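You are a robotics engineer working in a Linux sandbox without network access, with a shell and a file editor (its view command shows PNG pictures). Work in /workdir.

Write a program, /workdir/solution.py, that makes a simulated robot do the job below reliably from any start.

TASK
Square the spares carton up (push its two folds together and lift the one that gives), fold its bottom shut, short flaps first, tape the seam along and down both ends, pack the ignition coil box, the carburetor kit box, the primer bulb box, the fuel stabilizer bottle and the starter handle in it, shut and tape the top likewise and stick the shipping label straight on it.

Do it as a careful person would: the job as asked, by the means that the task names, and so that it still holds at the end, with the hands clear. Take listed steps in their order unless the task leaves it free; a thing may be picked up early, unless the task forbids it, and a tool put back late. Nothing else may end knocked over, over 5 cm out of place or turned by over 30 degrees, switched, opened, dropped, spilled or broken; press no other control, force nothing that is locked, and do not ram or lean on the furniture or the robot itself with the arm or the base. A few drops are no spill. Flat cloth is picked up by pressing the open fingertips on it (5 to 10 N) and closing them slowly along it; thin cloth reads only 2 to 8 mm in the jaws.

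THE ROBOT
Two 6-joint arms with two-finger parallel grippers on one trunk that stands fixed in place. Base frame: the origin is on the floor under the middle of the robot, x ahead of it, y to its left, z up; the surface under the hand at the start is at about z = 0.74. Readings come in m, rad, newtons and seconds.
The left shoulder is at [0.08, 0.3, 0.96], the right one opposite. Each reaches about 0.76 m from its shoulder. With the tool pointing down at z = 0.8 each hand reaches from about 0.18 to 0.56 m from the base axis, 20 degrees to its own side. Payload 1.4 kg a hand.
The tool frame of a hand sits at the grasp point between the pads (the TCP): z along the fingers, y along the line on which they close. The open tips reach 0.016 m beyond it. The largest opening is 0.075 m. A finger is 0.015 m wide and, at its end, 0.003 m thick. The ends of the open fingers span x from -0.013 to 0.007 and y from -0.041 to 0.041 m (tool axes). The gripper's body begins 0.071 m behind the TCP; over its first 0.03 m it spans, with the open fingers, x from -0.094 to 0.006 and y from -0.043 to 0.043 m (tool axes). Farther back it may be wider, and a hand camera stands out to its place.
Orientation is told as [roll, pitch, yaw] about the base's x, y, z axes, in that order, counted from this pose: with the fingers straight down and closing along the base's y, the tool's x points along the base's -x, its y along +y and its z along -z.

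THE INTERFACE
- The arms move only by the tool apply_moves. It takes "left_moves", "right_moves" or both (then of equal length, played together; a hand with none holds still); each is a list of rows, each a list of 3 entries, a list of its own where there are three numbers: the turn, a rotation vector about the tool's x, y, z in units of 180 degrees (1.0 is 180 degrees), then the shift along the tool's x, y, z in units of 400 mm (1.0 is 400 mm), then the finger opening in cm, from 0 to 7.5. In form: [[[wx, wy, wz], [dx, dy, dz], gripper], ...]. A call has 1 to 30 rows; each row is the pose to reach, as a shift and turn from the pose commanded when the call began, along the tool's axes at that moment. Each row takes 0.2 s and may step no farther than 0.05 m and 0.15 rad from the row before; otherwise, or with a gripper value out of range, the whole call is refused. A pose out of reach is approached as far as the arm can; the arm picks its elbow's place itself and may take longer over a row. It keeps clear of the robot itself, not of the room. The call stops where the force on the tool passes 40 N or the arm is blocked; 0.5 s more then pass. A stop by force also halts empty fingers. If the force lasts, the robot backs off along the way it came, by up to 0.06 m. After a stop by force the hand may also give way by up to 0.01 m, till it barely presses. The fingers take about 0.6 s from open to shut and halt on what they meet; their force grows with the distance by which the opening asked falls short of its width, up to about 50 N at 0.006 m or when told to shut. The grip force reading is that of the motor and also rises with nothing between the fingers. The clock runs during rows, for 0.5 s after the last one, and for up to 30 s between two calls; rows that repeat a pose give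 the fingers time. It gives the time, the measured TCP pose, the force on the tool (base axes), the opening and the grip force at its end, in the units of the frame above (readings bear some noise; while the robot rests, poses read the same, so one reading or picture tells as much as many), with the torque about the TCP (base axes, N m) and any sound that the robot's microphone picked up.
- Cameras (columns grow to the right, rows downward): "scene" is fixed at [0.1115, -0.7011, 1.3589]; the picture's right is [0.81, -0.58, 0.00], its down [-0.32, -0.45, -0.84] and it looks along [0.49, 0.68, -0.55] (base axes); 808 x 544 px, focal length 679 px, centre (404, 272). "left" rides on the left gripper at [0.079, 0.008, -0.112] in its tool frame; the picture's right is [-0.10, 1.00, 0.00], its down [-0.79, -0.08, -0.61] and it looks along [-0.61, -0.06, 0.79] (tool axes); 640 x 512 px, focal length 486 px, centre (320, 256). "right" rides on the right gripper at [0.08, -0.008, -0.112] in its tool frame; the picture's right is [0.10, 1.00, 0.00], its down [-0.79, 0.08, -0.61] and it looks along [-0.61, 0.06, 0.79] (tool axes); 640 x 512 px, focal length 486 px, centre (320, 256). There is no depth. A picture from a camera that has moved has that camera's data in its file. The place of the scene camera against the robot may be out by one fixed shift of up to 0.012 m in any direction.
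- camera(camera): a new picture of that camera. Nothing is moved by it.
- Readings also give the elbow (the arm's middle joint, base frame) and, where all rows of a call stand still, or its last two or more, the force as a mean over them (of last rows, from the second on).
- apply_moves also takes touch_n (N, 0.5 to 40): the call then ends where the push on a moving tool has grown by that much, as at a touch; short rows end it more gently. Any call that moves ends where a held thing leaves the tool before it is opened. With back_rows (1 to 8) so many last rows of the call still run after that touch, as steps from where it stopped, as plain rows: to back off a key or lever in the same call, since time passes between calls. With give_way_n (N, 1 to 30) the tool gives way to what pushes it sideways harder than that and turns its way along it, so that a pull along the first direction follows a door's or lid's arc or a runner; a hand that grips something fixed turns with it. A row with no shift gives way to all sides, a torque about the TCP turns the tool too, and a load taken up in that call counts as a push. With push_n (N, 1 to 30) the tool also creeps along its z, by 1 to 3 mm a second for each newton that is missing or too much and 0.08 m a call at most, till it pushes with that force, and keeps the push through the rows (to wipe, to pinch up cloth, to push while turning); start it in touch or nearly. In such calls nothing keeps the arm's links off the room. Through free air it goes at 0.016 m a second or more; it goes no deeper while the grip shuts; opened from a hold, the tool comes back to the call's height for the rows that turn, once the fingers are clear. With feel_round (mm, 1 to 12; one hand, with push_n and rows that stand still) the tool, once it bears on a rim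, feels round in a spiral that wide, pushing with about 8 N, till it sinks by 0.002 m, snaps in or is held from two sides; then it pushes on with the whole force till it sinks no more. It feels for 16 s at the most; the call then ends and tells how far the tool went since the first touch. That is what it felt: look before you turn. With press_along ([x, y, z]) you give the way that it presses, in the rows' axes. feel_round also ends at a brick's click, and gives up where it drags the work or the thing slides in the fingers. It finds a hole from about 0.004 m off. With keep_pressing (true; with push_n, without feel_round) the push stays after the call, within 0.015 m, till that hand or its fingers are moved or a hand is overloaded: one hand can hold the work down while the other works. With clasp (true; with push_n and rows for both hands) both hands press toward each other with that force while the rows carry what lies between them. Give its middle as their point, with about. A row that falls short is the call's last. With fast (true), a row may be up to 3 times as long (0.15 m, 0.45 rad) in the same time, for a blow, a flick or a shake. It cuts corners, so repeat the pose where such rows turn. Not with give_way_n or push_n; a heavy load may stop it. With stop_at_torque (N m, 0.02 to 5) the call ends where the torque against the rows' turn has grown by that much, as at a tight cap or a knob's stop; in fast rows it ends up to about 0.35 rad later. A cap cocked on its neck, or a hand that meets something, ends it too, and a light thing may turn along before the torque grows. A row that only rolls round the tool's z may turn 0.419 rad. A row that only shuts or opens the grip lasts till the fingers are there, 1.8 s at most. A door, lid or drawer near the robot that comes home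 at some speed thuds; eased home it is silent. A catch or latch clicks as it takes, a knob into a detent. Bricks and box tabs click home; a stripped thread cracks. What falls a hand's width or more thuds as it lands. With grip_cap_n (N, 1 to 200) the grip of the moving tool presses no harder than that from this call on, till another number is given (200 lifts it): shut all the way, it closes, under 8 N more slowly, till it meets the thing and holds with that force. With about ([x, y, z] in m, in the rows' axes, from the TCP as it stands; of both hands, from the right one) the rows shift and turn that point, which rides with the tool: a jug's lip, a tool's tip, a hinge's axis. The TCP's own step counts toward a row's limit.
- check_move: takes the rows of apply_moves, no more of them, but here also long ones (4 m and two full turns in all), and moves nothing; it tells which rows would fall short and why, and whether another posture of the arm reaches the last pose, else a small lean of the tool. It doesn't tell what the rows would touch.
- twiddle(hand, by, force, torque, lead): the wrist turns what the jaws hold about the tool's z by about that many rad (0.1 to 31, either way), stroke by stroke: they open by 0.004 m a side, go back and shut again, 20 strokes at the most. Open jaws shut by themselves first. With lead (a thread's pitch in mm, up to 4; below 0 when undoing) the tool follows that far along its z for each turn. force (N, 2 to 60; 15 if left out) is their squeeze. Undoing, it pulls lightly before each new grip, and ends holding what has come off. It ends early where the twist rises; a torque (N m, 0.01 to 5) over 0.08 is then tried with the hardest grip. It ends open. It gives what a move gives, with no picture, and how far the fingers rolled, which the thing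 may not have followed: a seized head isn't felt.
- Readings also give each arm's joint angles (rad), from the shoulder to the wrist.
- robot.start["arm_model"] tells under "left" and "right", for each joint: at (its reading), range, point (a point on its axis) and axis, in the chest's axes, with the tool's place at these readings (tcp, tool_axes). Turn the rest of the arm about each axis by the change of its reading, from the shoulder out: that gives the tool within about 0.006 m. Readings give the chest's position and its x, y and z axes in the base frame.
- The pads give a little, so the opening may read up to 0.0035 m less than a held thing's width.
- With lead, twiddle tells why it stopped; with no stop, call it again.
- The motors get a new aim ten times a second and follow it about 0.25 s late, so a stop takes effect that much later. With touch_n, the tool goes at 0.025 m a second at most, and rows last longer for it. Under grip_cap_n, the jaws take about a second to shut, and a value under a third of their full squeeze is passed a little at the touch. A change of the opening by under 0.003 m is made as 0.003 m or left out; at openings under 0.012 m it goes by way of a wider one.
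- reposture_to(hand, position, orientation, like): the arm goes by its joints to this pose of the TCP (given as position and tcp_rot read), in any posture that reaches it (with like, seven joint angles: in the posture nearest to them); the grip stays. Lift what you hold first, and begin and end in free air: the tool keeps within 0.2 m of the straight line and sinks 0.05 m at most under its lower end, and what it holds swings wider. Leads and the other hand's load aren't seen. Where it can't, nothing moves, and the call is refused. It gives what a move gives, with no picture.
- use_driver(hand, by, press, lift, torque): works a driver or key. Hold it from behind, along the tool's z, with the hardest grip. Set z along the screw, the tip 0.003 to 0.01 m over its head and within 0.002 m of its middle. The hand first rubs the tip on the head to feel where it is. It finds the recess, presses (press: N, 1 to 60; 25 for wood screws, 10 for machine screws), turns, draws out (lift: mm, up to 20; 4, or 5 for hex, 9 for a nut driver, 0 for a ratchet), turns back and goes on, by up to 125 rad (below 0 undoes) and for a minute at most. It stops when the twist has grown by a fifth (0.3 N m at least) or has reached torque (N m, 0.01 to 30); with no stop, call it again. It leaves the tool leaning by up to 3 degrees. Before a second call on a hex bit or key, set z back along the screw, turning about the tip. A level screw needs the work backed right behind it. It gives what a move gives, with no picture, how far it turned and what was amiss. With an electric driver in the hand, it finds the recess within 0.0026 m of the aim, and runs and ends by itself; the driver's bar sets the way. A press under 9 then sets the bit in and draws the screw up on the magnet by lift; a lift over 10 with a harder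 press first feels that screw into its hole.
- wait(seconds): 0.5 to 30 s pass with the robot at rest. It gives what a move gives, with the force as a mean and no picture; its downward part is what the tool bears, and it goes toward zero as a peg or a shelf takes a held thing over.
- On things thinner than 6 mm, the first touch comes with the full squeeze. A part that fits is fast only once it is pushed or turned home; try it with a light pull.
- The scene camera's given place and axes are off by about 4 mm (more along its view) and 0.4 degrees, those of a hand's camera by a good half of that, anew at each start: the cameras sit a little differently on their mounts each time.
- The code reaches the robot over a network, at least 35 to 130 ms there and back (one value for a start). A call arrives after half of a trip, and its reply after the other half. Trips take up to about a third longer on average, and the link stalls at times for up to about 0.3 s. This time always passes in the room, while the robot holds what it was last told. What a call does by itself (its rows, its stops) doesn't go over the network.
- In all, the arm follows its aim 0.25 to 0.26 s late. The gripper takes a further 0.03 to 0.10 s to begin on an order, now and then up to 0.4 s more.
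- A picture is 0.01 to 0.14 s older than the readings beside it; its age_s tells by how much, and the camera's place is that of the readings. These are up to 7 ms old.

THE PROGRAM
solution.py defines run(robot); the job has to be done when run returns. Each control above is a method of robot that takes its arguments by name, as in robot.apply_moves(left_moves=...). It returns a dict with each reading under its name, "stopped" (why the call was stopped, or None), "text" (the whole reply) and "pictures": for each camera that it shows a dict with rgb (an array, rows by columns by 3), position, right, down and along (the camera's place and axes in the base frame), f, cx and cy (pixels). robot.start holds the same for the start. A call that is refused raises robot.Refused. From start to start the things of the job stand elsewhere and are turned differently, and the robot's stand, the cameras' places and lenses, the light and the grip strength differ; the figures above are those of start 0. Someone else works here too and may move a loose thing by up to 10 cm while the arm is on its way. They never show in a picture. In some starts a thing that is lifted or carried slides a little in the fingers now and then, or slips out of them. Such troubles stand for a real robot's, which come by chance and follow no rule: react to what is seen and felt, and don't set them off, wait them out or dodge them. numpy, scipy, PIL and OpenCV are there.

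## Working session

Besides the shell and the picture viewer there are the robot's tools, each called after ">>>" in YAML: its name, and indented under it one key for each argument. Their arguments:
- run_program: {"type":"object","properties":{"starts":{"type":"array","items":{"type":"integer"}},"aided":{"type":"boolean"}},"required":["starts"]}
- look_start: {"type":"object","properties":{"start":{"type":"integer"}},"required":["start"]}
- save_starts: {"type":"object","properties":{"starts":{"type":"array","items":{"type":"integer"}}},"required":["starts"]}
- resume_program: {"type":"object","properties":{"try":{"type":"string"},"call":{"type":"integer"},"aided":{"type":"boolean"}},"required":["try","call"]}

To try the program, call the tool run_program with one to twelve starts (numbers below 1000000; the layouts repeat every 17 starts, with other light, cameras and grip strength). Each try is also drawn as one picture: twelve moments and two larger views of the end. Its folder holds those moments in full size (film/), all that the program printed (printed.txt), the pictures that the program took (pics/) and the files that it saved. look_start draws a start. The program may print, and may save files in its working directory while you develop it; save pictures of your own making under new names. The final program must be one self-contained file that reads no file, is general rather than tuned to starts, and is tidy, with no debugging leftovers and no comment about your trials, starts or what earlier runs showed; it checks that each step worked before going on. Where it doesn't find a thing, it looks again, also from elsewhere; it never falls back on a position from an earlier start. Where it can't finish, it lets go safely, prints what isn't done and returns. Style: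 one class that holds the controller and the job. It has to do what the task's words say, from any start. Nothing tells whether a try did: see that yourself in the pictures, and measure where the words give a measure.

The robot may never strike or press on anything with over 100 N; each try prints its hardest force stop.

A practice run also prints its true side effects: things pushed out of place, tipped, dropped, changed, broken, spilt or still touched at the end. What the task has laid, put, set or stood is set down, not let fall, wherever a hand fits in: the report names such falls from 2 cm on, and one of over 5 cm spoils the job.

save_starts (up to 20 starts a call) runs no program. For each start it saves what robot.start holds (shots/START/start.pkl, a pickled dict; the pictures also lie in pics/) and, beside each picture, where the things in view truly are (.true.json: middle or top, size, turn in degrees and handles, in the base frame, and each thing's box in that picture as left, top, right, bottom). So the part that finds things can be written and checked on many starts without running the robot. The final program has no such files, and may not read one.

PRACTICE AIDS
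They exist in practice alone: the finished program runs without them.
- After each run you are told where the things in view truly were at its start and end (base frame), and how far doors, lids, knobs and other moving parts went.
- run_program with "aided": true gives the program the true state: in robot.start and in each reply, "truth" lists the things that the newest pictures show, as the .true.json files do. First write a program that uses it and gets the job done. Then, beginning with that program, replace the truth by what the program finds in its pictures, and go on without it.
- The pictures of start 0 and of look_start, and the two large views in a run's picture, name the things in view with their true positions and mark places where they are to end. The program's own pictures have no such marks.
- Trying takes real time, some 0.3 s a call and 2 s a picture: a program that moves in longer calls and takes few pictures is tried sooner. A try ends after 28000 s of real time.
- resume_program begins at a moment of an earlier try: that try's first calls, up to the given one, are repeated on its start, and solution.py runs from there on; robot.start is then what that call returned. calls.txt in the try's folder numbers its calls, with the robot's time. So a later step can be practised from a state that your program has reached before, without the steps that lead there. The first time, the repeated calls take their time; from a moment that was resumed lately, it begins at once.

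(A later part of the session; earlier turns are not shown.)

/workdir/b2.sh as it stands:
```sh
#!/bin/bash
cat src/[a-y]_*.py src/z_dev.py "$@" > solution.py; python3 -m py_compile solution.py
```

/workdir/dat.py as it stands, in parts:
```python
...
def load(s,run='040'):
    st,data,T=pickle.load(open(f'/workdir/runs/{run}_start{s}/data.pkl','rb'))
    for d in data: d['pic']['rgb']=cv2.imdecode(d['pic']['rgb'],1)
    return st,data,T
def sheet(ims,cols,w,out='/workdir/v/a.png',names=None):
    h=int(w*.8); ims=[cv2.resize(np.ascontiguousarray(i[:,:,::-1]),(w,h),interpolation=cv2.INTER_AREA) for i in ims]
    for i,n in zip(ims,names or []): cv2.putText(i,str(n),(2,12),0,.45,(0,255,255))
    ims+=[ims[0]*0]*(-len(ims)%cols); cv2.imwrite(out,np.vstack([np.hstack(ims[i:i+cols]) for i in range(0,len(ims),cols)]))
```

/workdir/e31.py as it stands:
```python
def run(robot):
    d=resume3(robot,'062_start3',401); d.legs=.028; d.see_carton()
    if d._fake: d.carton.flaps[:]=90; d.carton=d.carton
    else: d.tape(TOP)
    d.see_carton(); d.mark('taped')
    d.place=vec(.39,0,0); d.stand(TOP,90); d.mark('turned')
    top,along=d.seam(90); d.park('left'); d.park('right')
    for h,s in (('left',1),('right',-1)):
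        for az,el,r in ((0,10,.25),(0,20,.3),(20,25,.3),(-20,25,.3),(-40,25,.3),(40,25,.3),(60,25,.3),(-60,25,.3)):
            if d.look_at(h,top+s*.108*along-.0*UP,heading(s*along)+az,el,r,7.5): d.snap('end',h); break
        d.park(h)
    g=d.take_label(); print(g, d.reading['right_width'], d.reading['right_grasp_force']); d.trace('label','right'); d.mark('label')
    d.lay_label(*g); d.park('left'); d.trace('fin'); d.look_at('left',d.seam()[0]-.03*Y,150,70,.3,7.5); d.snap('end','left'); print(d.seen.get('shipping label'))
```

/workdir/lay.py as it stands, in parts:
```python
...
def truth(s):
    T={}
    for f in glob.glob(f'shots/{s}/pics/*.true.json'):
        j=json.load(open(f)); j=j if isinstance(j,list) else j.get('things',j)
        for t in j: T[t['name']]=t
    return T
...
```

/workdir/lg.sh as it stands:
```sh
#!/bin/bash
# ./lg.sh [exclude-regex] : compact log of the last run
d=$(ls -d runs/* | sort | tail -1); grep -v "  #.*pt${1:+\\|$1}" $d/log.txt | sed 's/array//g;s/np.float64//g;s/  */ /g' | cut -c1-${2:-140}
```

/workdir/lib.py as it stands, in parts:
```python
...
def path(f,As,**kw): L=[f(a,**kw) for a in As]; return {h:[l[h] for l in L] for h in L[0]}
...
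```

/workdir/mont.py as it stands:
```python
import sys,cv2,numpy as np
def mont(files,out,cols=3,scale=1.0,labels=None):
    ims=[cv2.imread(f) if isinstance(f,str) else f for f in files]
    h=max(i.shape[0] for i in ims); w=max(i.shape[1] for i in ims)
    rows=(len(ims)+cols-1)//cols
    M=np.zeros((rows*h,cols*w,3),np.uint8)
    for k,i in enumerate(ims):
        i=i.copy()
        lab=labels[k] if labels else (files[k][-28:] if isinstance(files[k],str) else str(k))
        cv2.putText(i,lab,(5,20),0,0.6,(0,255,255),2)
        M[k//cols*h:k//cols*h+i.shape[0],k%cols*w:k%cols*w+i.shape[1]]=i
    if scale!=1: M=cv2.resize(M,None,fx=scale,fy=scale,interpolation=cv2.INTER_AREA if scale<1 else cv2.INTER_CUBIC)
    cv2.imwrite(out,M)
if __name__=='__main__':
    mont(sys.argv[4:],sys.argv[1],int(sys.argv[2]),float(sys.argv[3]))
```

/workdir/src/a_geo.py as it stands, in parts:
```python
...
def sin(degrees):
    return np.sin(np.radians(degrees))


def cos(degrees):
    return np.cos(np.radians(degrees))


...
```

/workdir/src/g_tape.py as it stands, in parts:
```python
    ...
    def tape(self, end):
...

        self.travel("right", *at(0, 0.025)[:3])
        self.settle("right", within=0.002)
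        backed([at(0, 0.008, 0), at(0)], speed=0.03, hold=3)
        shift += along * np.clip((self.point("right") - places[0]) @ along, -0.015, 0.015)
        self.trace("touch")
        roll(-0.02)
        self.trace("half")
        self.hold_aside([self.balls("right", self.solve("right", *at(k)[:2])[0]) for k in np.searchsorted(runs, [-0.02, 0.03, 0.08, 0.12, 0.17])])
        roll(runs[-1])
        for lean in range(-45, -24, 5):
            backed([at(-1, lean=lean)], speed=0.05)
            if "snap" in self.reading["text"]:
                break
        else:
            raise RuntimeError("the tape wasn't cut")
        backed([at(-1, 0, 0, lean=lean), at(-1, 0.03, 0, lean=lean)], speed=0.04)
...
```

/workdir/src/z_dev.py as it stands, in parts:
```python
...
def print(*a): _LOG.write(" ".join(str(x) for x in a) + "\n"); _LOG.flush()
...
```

```bash
cd /workdir && ./lg.sh "sweep" 130 | head -70;  d=$(ls -d runs/* | tail -1); python3 mont.py v/a.png 2 .8 $d/s*end*.jpg $d/s*fin*.jpg
```

```text
at [ 0.412 -0.022 0.79 ] x -30.1 z [-0. -0. 1.] skew 89 bot [? 89 ? 89] top [51 87 51 87]
== see #404 at [ 0.412 -0.027 0.79 ] x -32.5 z [ 0. -0. 1.] skew 89 bot [? ? ? ?] top [51 92 52 87]
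== held #415 at [ 0.412 -0.027 0.79 ] x -32.4 z [ 0. -0. 1.] skew 89 bot [? ? ? ?] top [90 92 90 91]
 TEXT 420 ['heard: rip']
== touch #421 at [ 0.412 -0.027 0.79 ] x -32.4 z [0. 0. 1.] skew 89 bot [? ? ? ?] top [90 92 90 91]
 #421 run -0.156 n 0.0 side -0.6 Fn 5.3 drag 0.2 w 0.0218
 TEXT 422 ['heard: rip']
 #422 run -0.132 n -0.4 side -0.6 Fn 4.8 drag 2.0 w 0.0218
 #423 run -0.111 n -1.0 side -4.7 Fn -0.2 drag 1.9 w 0.0218
 TEXT 424 ['heard: rip']
 #424 run -0.085 n 1.0 side -0.6 Fn 1.5 drag 0.3 w 0.0218
 TEXT 425 ['heard: rip']
 #425 run -0.054 n 1.8 side -1.6 Fn 4.8 drag 0.3 w 0.0218
 TEXT 426 ['heard: rip']
 #426 run -0.022 n 0.5 side -0.7 Fn 4.0 drag 0.3 w 0.0218
== half #427 at [ 0.412 -0.027 0.79 ] x -32.4 z [0. 0. 1.] skew 89 bot [? ? ? ?] top [90 92 90 91][ WARN:0@0.010] global loadsave.cpp:275 findDecoder imread_('runs/067_start3/s*end*.jpg'): can't open/read file: check file path/integrity
[ WARN:0@0.010] global loadsave.cpp:275 findDecoder imread_('runs/067_start3/s*fin*.jpg'): can't open/read file: check file path/integrity
Traceback (most recent call last):
  File "/workdir/mont.py", line 15, in <module>
    mont(sys.argv[4:],sys.argv[1],int(sys.argv[2]),float(sys.argv[3]))
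    ~~~~^^^^^^^^^^^^^^^^^^^^^^^^^^^^^^^^^^^^^^^^^^^^^^^^^^^^^^^^^^^^^^
  File "/workdir/mont.py", line 4, in mont
    h=max(i.shape[0] for i in ims); w=max(i.shape[1] for i in ims)
  File "/workdir/mont.py", line 4, in <genexpr>
    h=max(i.shape[0] for i in ims); w=max(i.shape[1] for i in ims)
          ^^^^^^^
AttributeError: 'NoneType' object has no attribute 'shape'
```

View /workdir/v/a.png

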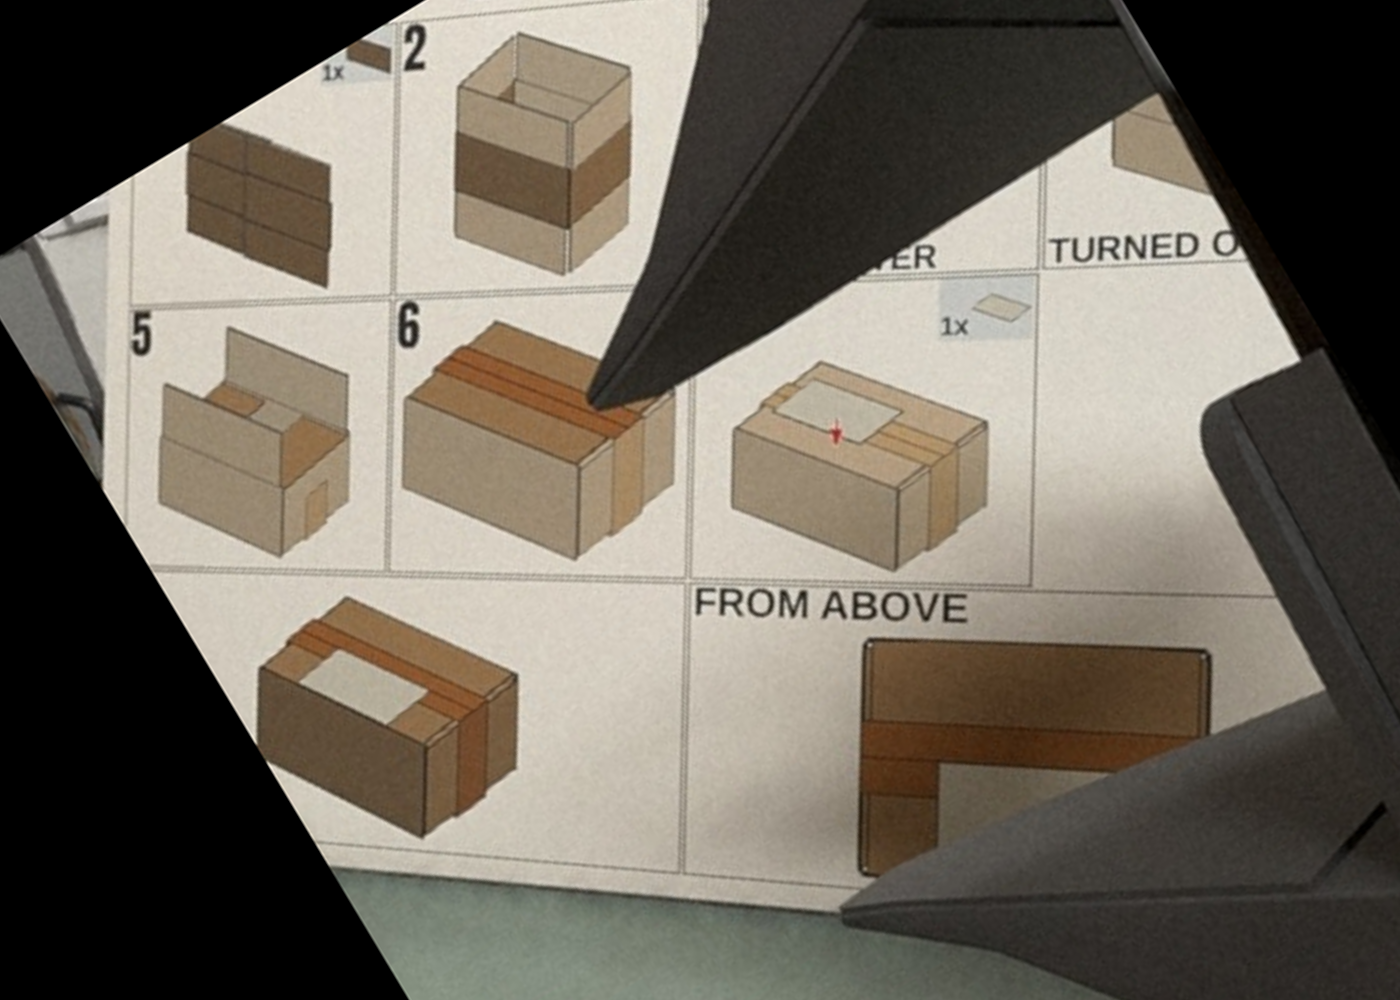

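```bash
cd /workdir && sed -i 's/np.searchsorted(runs, \[-0.02, 0.03, 0.08, 0.12, 0.17\])/np.searchsorted(runs, [-0.02, 0.03, 0.08, 0.12, runs[-1]])/' src/g_tape.py && ./b2.sh e31.py
```

```text
(no output)
```

>>> resume_program:
  try: "062_start3"
  call: 401
  aided: true

```text
start 3: the program ran to its end; ended at 840 s after 100 calls; force stops 0; side effects: none; picture: runs/068_start3/film.png
truly, at the start (base frame, m): spares carton middle [0.357, 0.124, 0.742], turned -76.0 degrees; ignition coil box middle [0.568, 0.298, 0.758], turned -24.0 degrees; spares carton inside top [0.316, 0.114, 0.818], turned -76.0 degrees; carburetor kit box middle [0.275, 0.443, 0.752], turned 23.0 degrees; primer bulb box middle [0.443, 0.494, 0.756], turned -74.0 degrees; fuel stabilizer bottle middle [0.397, 0.355, 0.753], turned -61.0 degrees; starter handle middle [0.289, 0.322, 0.75], turned -93.0 degrees; shipping label middle [0.549, -0.338, 0.815], turned -63.0 degrees; spares carton back bottom flap middle [0.308, -0.042, 0.751], turned to 0.0 degrees (shut 90.0, open 0.0); spares carton right bottom flap middle [0.319, -0.071, 0.744], turned to -0.0 degrees (shut 90.0, open 0.0); spares carton front bottom flap middle [0.273, 0.103, 0.742], turned to 0.0 degrees (shut 90.0, open 0.0); spares carton back wall middle [0.392, -0.022, 0.751], turned to 178.0 degrees (shut 90.0, open 0.0); spares carton left bottom flap middle [0.27, 0.134, 0.748], turned to 0.0 degrees (shut 90.0, open 0.0); spares carton right wall middle [0.399, -0.052, 0.744], turned to 2.0 degrees (shut 90.0, open 0.0); spares carton left wall middle [0.35, 0.153, 0.748], turned to 2.0 degrees (shut 90.0, open 0.0); spares carton back top flap middle [0.476, -0.002, 0.751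], turned to 0.0 degrees (shut 90.0, open 0.0)
truly, at the end (base frame, m): spares carton middle [0.453, 0.002, 0.79], turned -89.0 degrees; shipping label middle [0.34, -0.003, 0.84], turned 1.0 degrees; spares carton back top flap middle [0.338, -0.003, 0.838], turned to 90.4 degrees (shut 90.0, open 0.0); spares carton right top flap middle [0.377, -0.07, 0.832], turned to 92.5 degrees (shut 90.0, open 0.0); spares carton front top flap middle [0.415, 0.001, 0.838], turned to 90.3 degrees (shut 90.0, open 0.0); spares carton back wall middle [0.3, -0.004, 0.79], turned to 90.9 degrees (shut 90.0, open 0.0); spares carton right wall middle [0.378, -0.108, 0.79], turned to 89.1 degrees (shut 90.0, open 0.0); red tape gun middle [0.446, -0.373, 0.769], turned 87.0 degrees; label feeder middle [0.572, -0.326, 0.777], turned -63.0 degrees
truly, parts that move: spares carton back bottom flap turns from 90 (shut) to 0 (open) degrees: 0 at the start, 0 to 90 on the way, 90 at the end; spares carton right bottom flap turns from 90 (shut) to 0 (open) degrees: -0 at the start, -0 to 89.7 on the way, 89.7 at the end; spares carton front bottom flap turns from 90 (shut) to 0 (open) degrees: 0 at the start, 0 to 90 on the way, 90 at the end; spares carton back wall turns from 90 (shut) to 0 (open) degrees: 178 at the start, 90.9 to 178 on the way, 90.9 at the end; spares carton left bottom flap turns from 90 (shut) to 0 (open) degrees: 0 at the start, 0 to 89.7 on the way, 89.7 at the end; spares carton right wall turns from 90 (shut) to 0 (open) degrees: 2 at the start, 2 to 89.1 on the way, 89.1 at the end; spares carton left wall turns from 90 (shut) to 0 (open) degrees: 2 at the start, 2 to 89.1 on the way, 89.1 at the end; spares carton back top flap turns from 90 (shut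) to 0 (open) degrees: 0 at the start, 0 to 90.5 on the way, 90.4 at the end
```

```bash
cd /workdir && ./lg.sh "sweep" 200 | tail -n +17 | head -70;  d=$(ls -d runs/* | tail -1); python3 mont.py v/a.png 2 .8 $d/s*end*.jpg $d/s*fin*.jpg
```

```text
 TEXT 429 ['heard: rip, rip']
 #429 run 0.023 n 2.3 side -2.7 Fn 7.7 drag -0.5 w 0.0218
 TEXT 430 ['heard: rip, rip']
 #430 run 0.057 n -0.0 side -1.7 Fn 7.0 drag -0.5 w 0.0218
 TEXT 431 ['heard: rip, rip']
 #431 run 0.091 n 0.8 side -3.1 Fn 6.0 drag -0.2 w 0.0218
 #432 run 0.135 n -2.7 side 3.9 Fn 1.5 drag 3.0 w 0.0218
 #433 run 0.155 n -1.3 side 6.7 Fn 3.9 drag 0.1 w 0.0218
 TEXT 434 ['heard: rip']
 TEXT 435 ['heard: snap']
 STOP 440 ['stopped in row 7 (right hand): the held thing left the tool; the commanded pose is now the measured one']
== see #451 at [ 0.412 -0.027 0.79 ] x -32.3 z [ 0. -0. 1.] skew 89 bot [? ? ? ?] top [90 92 90 91]
MARK taped call 452 t 722.5
 clasp [-1. -0. -0.] {'right': (204, 64, -1), 'left': (210, 52, 1)} 0.52
 carry plan 0 90 0.5159306204333711
== see #460 at [ 0.388 -0. 0.79 ] x -92.1 z [-0. -0. 1.] skew 89 bot [? 89 ? ?] top [90 92 90 91]
MARK turned call 461 t 743.0
== end #465 at [ 0.388 -0. 0.79 ] x -92.1 z [-0. -0. 1.] skew 89 bot [90 89 ? 89] top [90 92 90 91]
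== end #468 at [ 0.388 -0. 0.79 ] x -92.1 z [-0. -0. 1.] skew 89 bot [90 ? 90 89] top [90 92 90 91]
(28, 1) 0.0004 51.6
== label #479 at [ 0.388 -0. 0.79 ] x -92.1 z [-0. -0. 1.] skew 89 bot [90 ? ? ?] top [90 92 90 ?]
MARK label call 480 t 781.7
== fin #499 unseen
== end #501 at [0.376 0. 0.79 ] x -88.8 z [ 0. -0. 1.] skew 89 bot [? ? ? ?] top [90 92 90 ?]
{'name': 'shipping label', 'centre': [0.34, -0.003, 0.84], 'size': [0.076, 0.114, 0.0], 'yaw': 1.0, 'tilt': 0, 'foot_top_z': [0.839, 0.84]}
```

View /workdir/v/a.png

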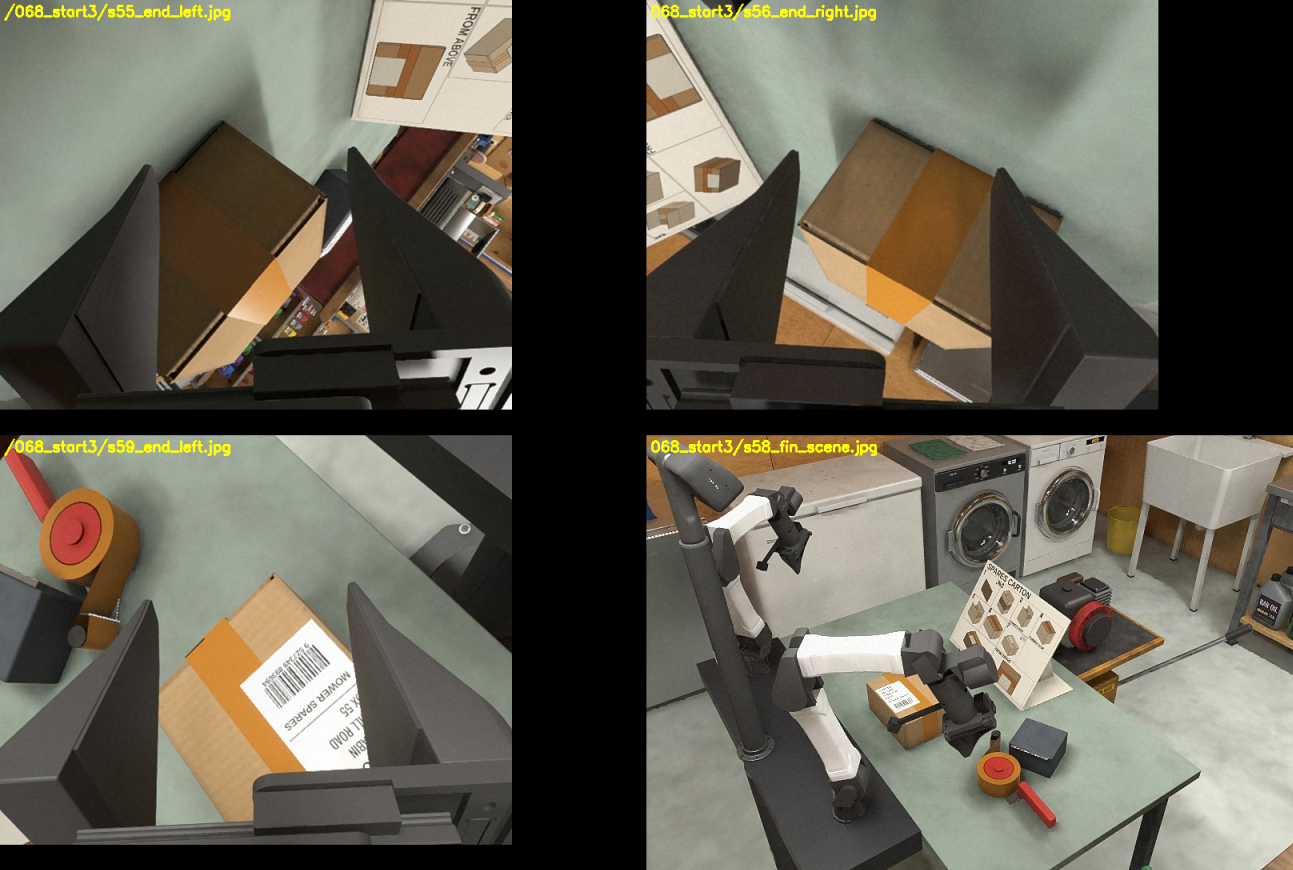

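```bash
cd /workdir && sed -n '434,452p' runs/068_start3/calls.txt | tr '\n' ';'; ls runs/068_start3/film | tr '\n' ' '; python3 - <<'EOF'
import pickle,sys,numpy as np
sys.path.insert(0,'.')
f=open('runs/068_start3/states.pkl','rb')
np.set_printoptions(precision=3,suppress=True)
seen=set()
try:
    while True:
        n,b=pickle.load(f)
        if 436<=n<=447:
            s=pickle.loads(b); h=s['hand']['right']; print(n,h.command[0],h.command[1][:,2],h.grip,h.weight)
except EOFError: pass
EOF
```

```text
434 694.0 s apply_moves;435 695.0 s apply_moves;436 696.9 s apply_moves;437 699.1 s apply_moves;438 702.5 s apply_moves;439 709.5 s apply_moves;440 711.7 s apply_moves;441 712.7 s apply_moves;442 713.6 s apply_moves;443 714.6 s apply_moves;444 715.5 s apply_moves;445 717.3 s apply_moves;446 718.3 s apply_moves;447 719.8 s apply_moves;448 721.2 s apply_moves;449 721.2 s camera;450 721.3 s camera;451 721.4 s camera;452 722.5 s wait;00_636s.png 01_637s.png 02_655s.png 03_667s.png 04_673s.png 05_710s.png 06_721s.png 07_742s.png 08_781s.png 09_826s.png 10_836s.png 11_840s.png 436 [0.198 0.119 1.026] [0.54  0.826 0.158] 0 4.5
436 [0.198 0.119 1.026] [0.54  0.826 0.158] 0 4.5
437 [0.198 0.119 1.026] [0.54  0.826 0.158] 0 4.5
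437 [0.198 0.119 1.026] [0.54  0.826 0.158] 0 4.5
438 [0.198 0.119 1.026] [0.54  0.826 0.158] 0 4.5
438 [0.198 0.119 1.026] [0.54  0.826 0.158] 0 4.5
440 [ 0.429 -0.394  0.836] [ 0.061  0.014 -0.998] 0 4.5
440 [ 0.429 -0.394  0.836] [ 0.061  0.014 -0.998] 0 4.5
441 [ 0.427 -0.385  0.834] [ 0.054  0.026 -0.998] 0 4.5
441 [ 0.427 -0.385  0.834] [ 0.054  0.026 -0.998] 0 4.5
442 [ 0.427 -0.392  0.83 ] [ 0.047 -0.013 -0.999] 0 4.5
442 [ 0.427 -0.392  0.83 ] [ 0.047 -0.013 -0.999] 0 4.5
443 [ 0.428 -0.394  0.829] [ 0.049 -0.018 -0.999] 0 4.5
443 [ 0.428 -0.394  0.829] [ 0.049 -0.018 -0.999] 0 4.5
444 [ 0.429 -0.396  0.827] [ 0.05  -0.022 -0.999] 0 4.5
444 [ 0.429 -0.396  0.827] [ 0.05  -0.022 -0.999] 0 4.5
445 [ 0.428 -0.396  0.769] [ 0.047 -0.021 -0.999] 0 4.5
445 [ 0.428 -0.396  0.769] [ 0.047 -0.021 -0.999] 0 0.0
446 [ 0.423 -0.402  0.755] [ 0.026 -0.061 -0.998] 0 0.0
446 [ 0.423 -0.402  0.755] [ 0.026 -0.061 -0.998] 0 0.0
447 [ 0.424 -0.402  0.755] [ 0.026 -0.061 -0.998] 5.0 0.0
447 [ 0.424 -0.402  0.755] [ 0.026 -0.061 -0.998] 5.0 0.0
```

```bash
cd /workdir
cat vis.py | head -110; cat dat.py; cat e23.py | head -70
```

```text
from lib import *
from scipy import ndimage
from scipy.optimize import least_squares
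L,W,H,TH,FL=0.21,0.15,0.096,0.0035,0.075
def panels(theta,bot=(0,0,0,0),top=(0,0,0,0)):
    """boxes (centre, axes, half) in carton frame: origin mid front wall inner face, x along, y to top, z inward. order front,right,back,left"""
    d=V(cosd(theta),0,sind(theta)); A=V(-L/2,0,0); B=-A; P=[A,B,B+W*d,A+W*d,A]; Y=V(0,1,0); out=[]
    for i in range(4):
        u=P[i+1]-P[i]; n=np.linalg.norm(u); u=u/n; inw=np.cross(u,Y); m=(P[i]+P[i+1])/2-inw*TH/2
        hh=H/2-(0.0035 if i%2 else 0)
        out.append((m,np.c_[u,Y,inw],V(n/2,hh,TH/2)))
        for sg,a in ((-1,bot[i]),(1,top[i])):
            e=sg*Y*cosd(a)+inw*sind(a)
            out.append((m+sg*Y*hh+e*FL/2,np.c_[u,e,np.cross(u,e)],V(n/2-0.003,FL/2,TH/2)))
    return out
def project(p,X):
    X=X-p['position']; z=X@p['along']
    return np.stack([p['cx']+p['f']*(X@p['right'])/z,p['cy']+p['f']*(X@p['down'])/z],-1)
def hits(boxes,o,D):
    t=np.full(len(D),np.inf)
    for c,R,h in boxes:
        oo=(o-c)@R; dd=D@R; dd=np.where(np.abs(dd)<1e-9,1e-9,dd)
        a=(-h-oo)/dd; b=(h-oo)/dd; lo=np.minimum(a,b).max(1); hi=np.maximum(a,b).min(1)
        t=np.where((lo<hi)&(lo>0)&(lo<t),lo,t)
    return t
def rays(p,uv): return p['along']+(uv[:,:1]-p['cx'])/p['f']*p['right']+(uv[:,1:]-p['cy'])/p['f']*p['down']
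def edge_points(boxes,step=0.008):
    idx=[];loc=[];tan=[]
    for i,(c,R,h) in enumerate(boxes):
        for a in range(3):
            if h[a]<0.004: continue
            b,e=(a+1)%3,(a+2)%3; n=int(2*h[a]/step)
            for sb in(-1,1):
                for se in(-1,1):
                    X=np.zeros((n,3)); X[:,a]=((np.arange(n)+.5)/n*2-1); X[:,b]=sb; X[:,e]=se
                    loc.append(X); idx+=[i]*n; tan+=[a]*n
    return np.array(idx),np.vstack(loc),np.array(tan)
def place(boxes,idx,loc):
    C=np.array([b[0] for b in boxes]);R=np.array([b[1] for b in boxes]);Hh=np.array([b[2] for b in boxes])
    return C[idx]+np.einsum('nij,nj->ni',R[idx],loc*Hh[idx])
def silhouette(boxes,p):
    idx,loc,tan=edge_points(boxes); X=place(boxes,idx,loc); T=np.array([b[1] for b in boxes])[idx,:,tan]
    uv=project(p,X); t=project(p,X+1e-3*T)-uv; t/=np.linalg.norm(t,axis=1)[:,None]+1e-12; n=np.c_[-t[:,1],t[:,0]]
    a=np.isfinite(hits(boxes,p['position'],rays(p,uv+0.4*n))); b=np.isfinite(hits(boxes,p['position'],rays(p,uv-0.4*n)))
    n=np.where(a[:,None],-n,n); k=a!=b
    k&=~np.isfinite(hits(boxes,p['position'],rays(p,uv+8*n)))&((X-p['position'])@p['along']>0.03)
    return idx[k],loc[k],uv[k],n[k]
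def warm(p):
    f=cv2.GaussianBlur(p['rgb'].astype('f4'),(0,0),0.8)+6
    return np.log(f[...,0]/f[...,1]),f.mean(2)
def match(p,uv,n,reach):
    w,g=p.setdefault('warm',warm(p)); s=np.arange(-reach-4,reach+4.1,0.5)
    P=(uv[:,None]+n[:,None]*s[None,:,None]).astype('f4')-0.5
    a=cv2.remap(w,P[...,0],P[...,1],cv2.INTER_LINEAR,borderValue=np.nan); gg=cv2.remap(g,P[...,0],P[...,1],cv2.INTER_LINEAR)
    k=np.r_[np.ones(6),0,-np.ones(6)]/6
    r=ndimage.correlate1d(a,k,axis=1); r[:,:8]=0; r[:,-8:]=0; r=np.nan_to_num(r)
    j=r.argmax(1); i=np.arange(len(j)); ok=(r[i,j]>0.08)&(gg[i,np.minimum(j+8,len(s)-1)]>70)
    return uv+n*s[j][:,None],ok
import pickle,cv2,numpy as np,glob
def load(s,run='040'):
    st,data,T=pickle.load(open(f'/workdir/runs/{run}_start{s}/data.pkl','rb'))
    for d in data: d['pic']['rgb']=cv2.imdecode(d['pic']['rgb'],1)
    return st,data,T
def sheet(ims,cols,w,out='/workdir/v/a.png',names=None):
    h=int(w*.8); ims=[cv2.resize(np.ascontiguousarray(i[:,:,::-1]),(w,h),interpolation=cv2.INTER_AREA) for i in ims]
    for i,n in zip(ims,names or []): cv2.putText(i,str(n),(2,12),0,.45,(0,255,255))
    ims+=[ims[0]*0]*(-len(ims)%cols); cv2.imwrite(out,np.vstack([np.hstack(ims[i:i+cols]) for i in range(0,len(ims),cols)]))
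def viewpoints(d,h,target,dist,steep):
    s=SIDE[h]; C=frame(vec(-.61,-.06*s,.79),vec(-.1*s,1,0))@about(X,-12)
    out=np.array([level(az)*cos(el)+UP*sin(el) for az in range(0,360,20) for el in steep])
    R=(np.array([frame(-o,np.cross(o,UP)) for o in out])[:,None]@turn(np.outer(np.radians(np.arange(0,360,30)),UP))@C.T).reshape(-1,3,3)
    return np.repeat(target+dist*out,12,0)-R@vec(.079,.008*s,-.112),R
def run(robot):
    d=Dev(robot); data=[]; t0=_time.time()
    def shot(c,tag):
        r=d.robot.camera(camera=c); p=dict(r['pictures'][c]); p['rgb']=cv2.imencode('.png',np.ascontiguousarray(p['rgb']))[1]
        data.append(dict(cam=c,tag=tag,pic=p,truth=r.get('truth'),reading={k:v for k,v in d.reading.items() if k not in('pictures','truth','arm_model')}))
    def view(h,target,dist,steep,tag,seen=None):
        P,R=viewpoints(d,h,target,dist,steep); q=d.solve(h,P,R)[0]
        cost=.2*np.abs(q-d.hand[h].q).sum(1) if not seen else -.5*np.min([norm((q-s)*vec(1,1,1,1,1,.6)) for s in seen],0)
        k,w=d.best(h,[(P,R,d.obstacles(),(),d.balls(OTHER[h]))],cost,7.5)
        if k is None: print('no view',h,tag); return
        try: d.travel(h,P[k],R[k],7.5)
        except RuntimeError as e: print(e); return
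        shot(h,tag); print(h,tag,round(w,2),q[k].round(1),d.reading['t'])
        if seen is not None: seen.append(q[k])
    def park(h): d.travel(h,vec(.06,.3*SIDE[h],1.06)+.22*level(35*SIDE[h]),about(UP,35*SIDE[h])@about(Y,-25)@DOWN)
    try:
        d.things['slab']=[(vec(.3,0,.8),np.eye(3),vec(.8,.9,.16))]
        for h in HANDS: park(h)
        shot('scene','scene')
        for h in HANDS:
            for sw,r in((25,.3),(10,.52),(-30,.52),(-45,.3)): view(h,vec(.06,.3*SIDE[h],TABLE)+r*level(sw*SIDE[h]),.48,(50,60,70,80),'survey')
            park(h)
        del d.things['slab']; d.true_things(); d.carton=d.true_carton(d.T); print(d.show(d.carton),list(d.T))
        t=d.T.get('leaflet'); d.things['leaflet']=[(np.array(t['centre']),about(UP,t['yaw']),np.array(t['size'])/2)] if t else [(vec(.72,0,.873),np.eye(3),vec(.12,.35,.133))]
        d.things['low']=[(vec(.3,0,.76),np.eye(3),vec(.8,.9,.06))]
        mid=np.mean([b[0] for b in panels(d.carton)],0)
        for h in HANDS:
            seen=[]
            for i in range(8): view(h,mid,(.4,.3)[i%2],(35,50,65,80),'cal',seen)
            for n in {'left':['starter handle','fuel stabilizer bottle','primer bulb box','carburetor kit box','ignition coil box'],'right':['red tape gun','shipping label']}[h]:
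                if n in d.T: view(h,np.array(d.T[n]['centre']),.3 if 'gun' in n else .25,(50,65,80),n)
            park(h)
    finally:
        st=dict(robot.start); st.pop('pictures'); pickle.dump((st,data,d.T),open('data.pkl','wb')); print('real',_time.time()-t0,t0,d.reading['t'])
```

```bash
cd /workdir && cat > p1.py <<'EOF'
from dat import *
ims=[];names=[]
for s in (0,1,5,9,13,15):
    st,data,T=load(s)
    tags=[(d['cam'][0],d['tag'][:6]) for d in data]
    pick=[0]+[i for i,d in enumerate(data) if d['tag']=='survey'][:5:4]+[i for i,d in enumerate(data) if d['tag']=='cal'][1:2]+[i for i,d in enumerate(data) if 'carb' in d['tag'] or 'label' in d['tag']]
    pick=(pick+[0,0])[:6]
    ims+=[data[i]['pic']['rgb'] for i in pick]; names+=[(s,i) for i in pick]
    print(s,len(data),' '.join(f'{i}:{a}{b}' for i,(a,b) in enumerate(tags) if b not in('survey','cal')))
sheet(ims,6,320,names=names)
EOF
python3 p1.py
```

```text
0 32 0:sscene 17:lstarte 18:lfuel s 19:lprimer 20:lcarbur 21:ligniti 30:rred ta 31:rshippi
1 32 0:sscene 17:lstarte 18:lfuel s 19:lprimer 20:lcarbur 21:ligniti 30:rred ta 31:rshippi
5 31 0:sscene 17:lstarte 18:lfuel s 19:lprimer 20:lcarbur 29:rred ta 30:rshippi
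9 28 0:sscene 17:lstarte 18:lcarbur 27:rred ta
13 31 0:sscene 17:lstarte 18:lfuel s 19:lcarbur 20:ligniti 29:rred ta 30:rshippi
15 27 0:sscene 17:lstarte 18:lfuel s 19:lprimer 20:lcarbur 21:ligniti 25:rred ta 26:rshippi
```

View /workdir/v/a.png

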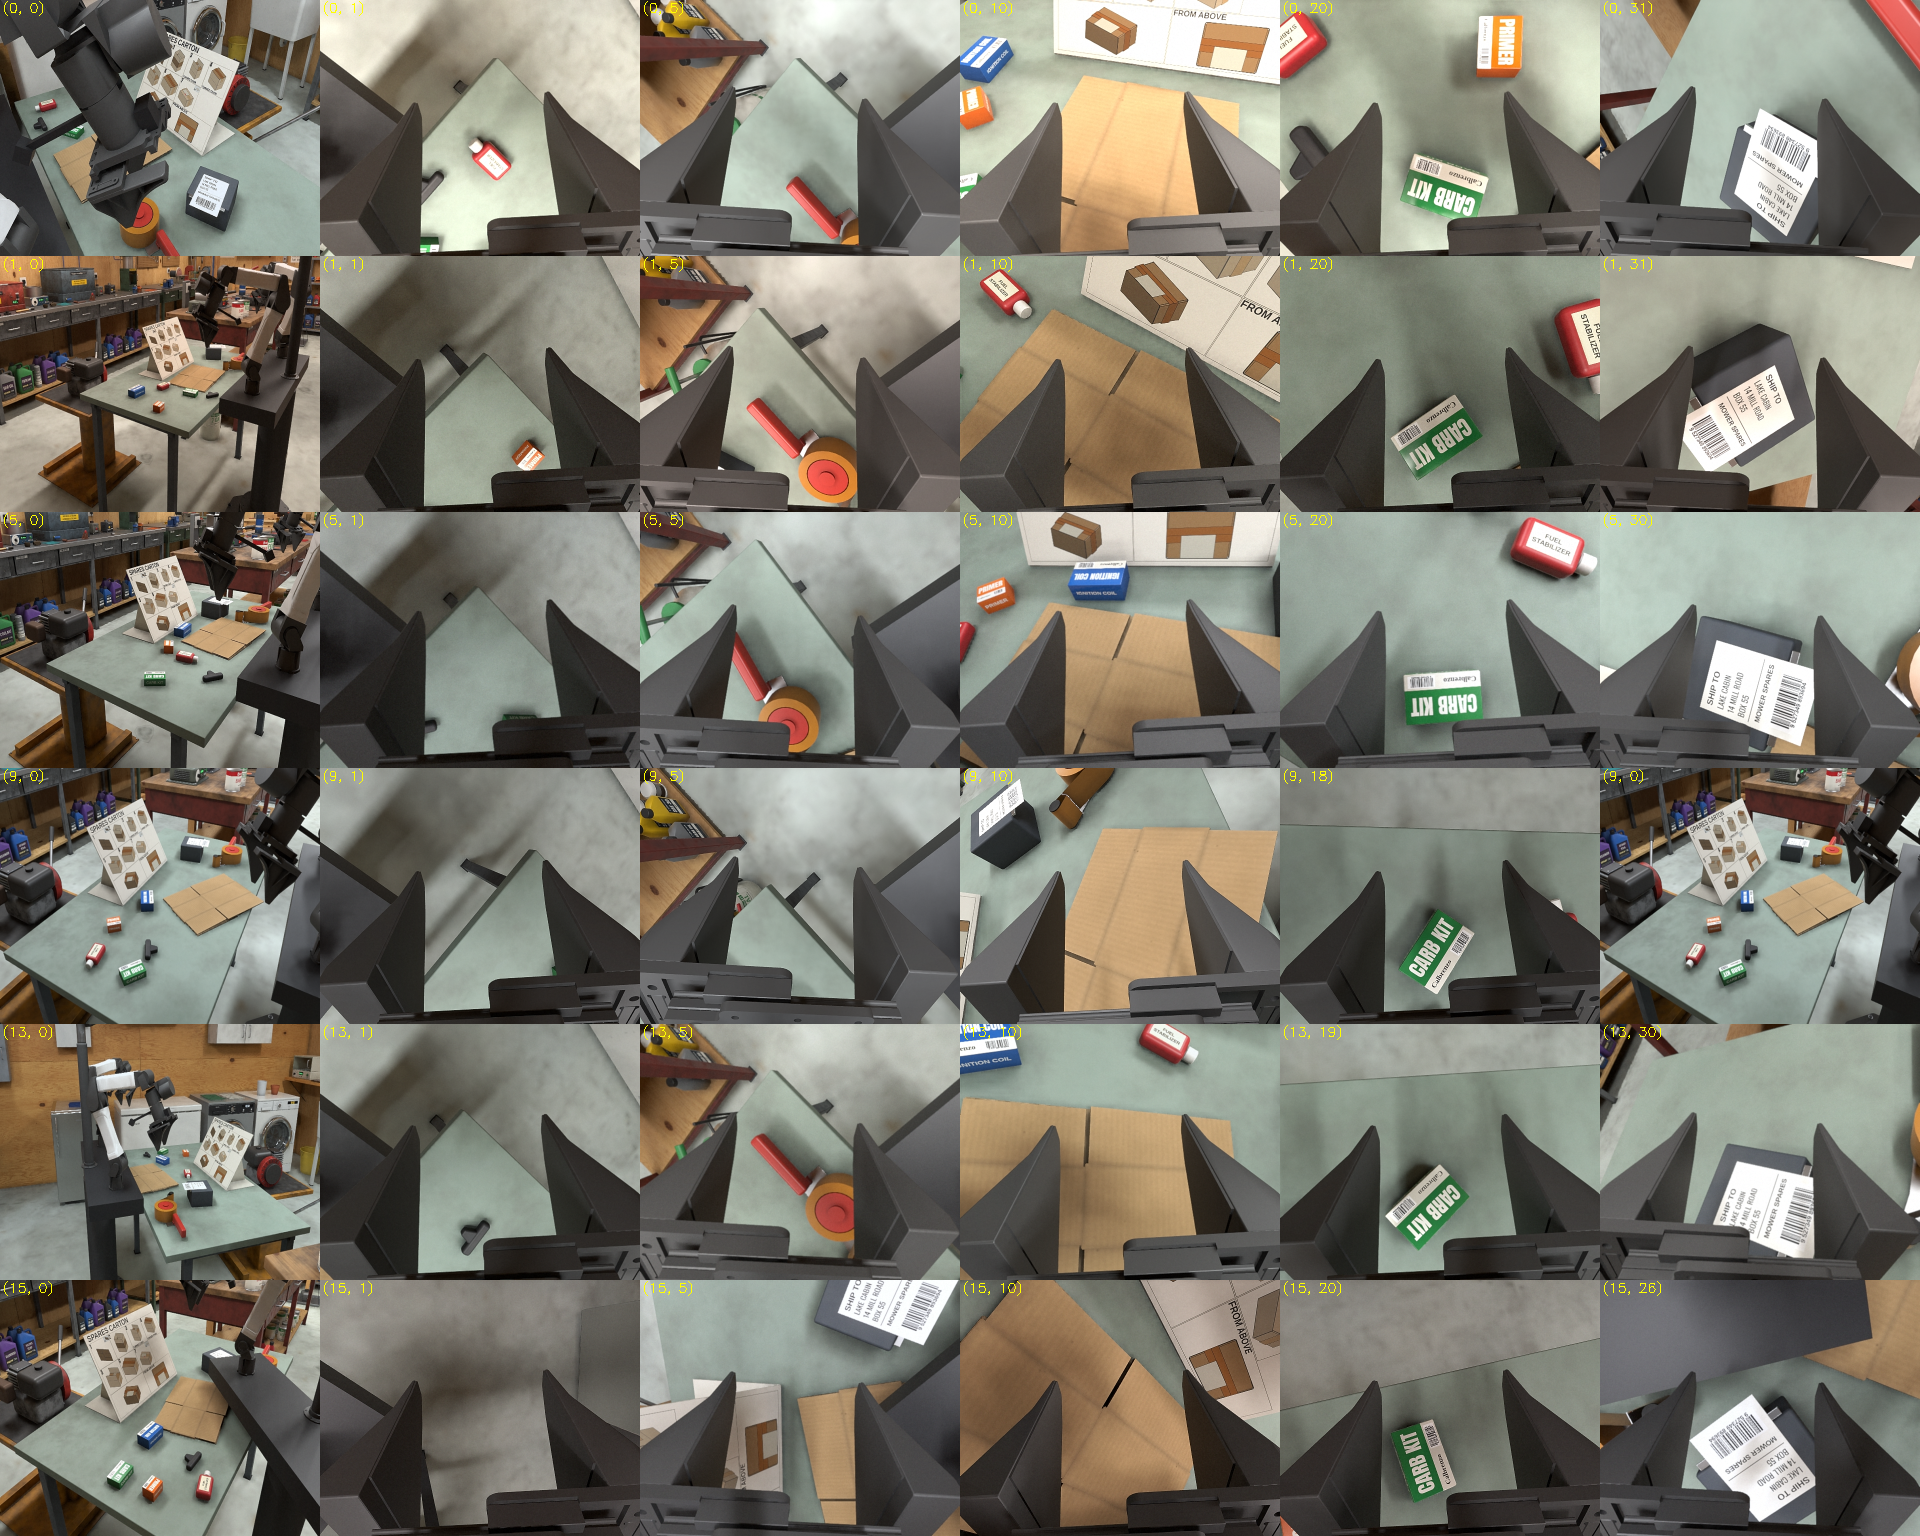

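```bash
cd /workdir && cat lay.py | head -30; python3 - <<'EOF'
import lay,numpy as np,cv2
cells=[]
for s in range(17):
    T=lay.truth(s); im=np.full((300,400,3),255,'u1')
    P=lambda p:(int(200-p[1]*300),int(280-p[0]*300))
    def rect(c,yaw,sx,sy,col,o=(0,0)):
        a=np.radians(yaw); u=np.array([np.cos(a),np.sin(a)]); v=np.array([-u[1],u[0]]); c=np.array(c[:2])+o[0]*u+o[1]*v
        cv2.polylines(im,[np.array([P(c+i*sx/2*u+j*sy/2*v) for i,j in((-1,-1),(1,-1),(1,1),(-1,1))])],True,col,1); return c,u
    rect((.39,0),90,.217,.157,(200,200,200)); rect((.05,0),0,.25,.89,(0,0,0))
    cv2.circle(im,P((.06,.3)),int(.53*300),(220,220,255),1)
    for n,t in T.items():
        if n=='spares carton': c,u=rect(t['centre'],t['yaw'],.36,.247,(0,100,200),(.075,0)); cv2.circle(im,P(c-.18*u),3,(0,0,255),-1)
        elif 'carton' in n: pass
        else: rect(t['centre'],t['yaw'],*t['size'][:2],(200,0,0) if 'gun' not in n else (0,0,255)); cv2.putText(im,n[:2],P(t['centre']),0,.35,(0,0,0))
    cv2.putText(im,str(s),(3,15),0,.6,(0,0,0)); cells.append(im)
cells+=[cells[0]*0]*3
cv2.imwrite('v/a.png',np.vstack([np.hstack(cells[i:i+5]) for i in range(0,20,5)]))
EOF
```

```text
import json,glob,cv2,numpy as np
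def truth(s):
    T={}
    for f in glob.glob(f'shots/{s}/pics/*.true.json'):
        j=json.load(open(f)); j=j if isinstance(j,list) else j.get('things',j)
        for t in j: T[t['name']]=t
    return T
if __name__=='__main__':
  ims=[]
  for s in range(17):
    T=truth(s); im=np.full((300,400,3),255,'u1'); f=lambda p:(int(200-p[1]*300),int(280-p[0]*300))
    def rect(c,sz,yaw,col,off=(0,0)):
        a=np.radians(yaw); R=np.array([[np.cos(a),-np.sin(a)],[np.sin(a),np.cos(a)]])
        P=[f(np.array(c[:2])+R@(np.array([x*sz[0]/2,y*sz[1]/2])+off)) for x,y in((1,1),(1,-1),(-1,-1),(-1,1))]; cv2.polylines(im,[np.array(P)],True,col,1,cv2.LINE_AA)
    rect((.05,0),(.22,.86),0,(150,150,150))
    for y in(.3,-.3): cv2.circle(im,f((.06,y)),int(.53*300),(220,220,220))
    cv2.circle(im,f((.41,-.02)),int(.13*300),(200,200,255))
    for n,t in T.items():
        if n=='spares carton': rect(t['centre'],(.36,.247),t['yaw'],(0,120,200),(.075,0)); rect(t['centre'],(.21,.096),t['yaw'],(0,120,200))
        elif 'carton' in n or 'size' not in t: continue
        elif 'gun' in n: rect(t['centre'],(.31,.12),t['yaw'],(0,0,255))
        else: rect(t['centre'],t['size'],t['yaw'],{'i':(255,0,0),'c':(0,160,0),'p':(0,140,255),'f':(0,0,200)}.get(n[0],(0,0,0)))
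    c=json.load(open(glob.glob(f'shots/{s}/pics/*scene.json')[0]))
    cv2.putText(im,f"{s} cam {np.round(c['position'],2)}",(3,14),0,.45,(0,0,0)); ims.append(im)
  ims+=[ims[0]*0]*3; cv2.imwrite('v/a.png',np.vstack([np.hstack(ims[i:i+5]) for i in range(0,20,5)]))
```

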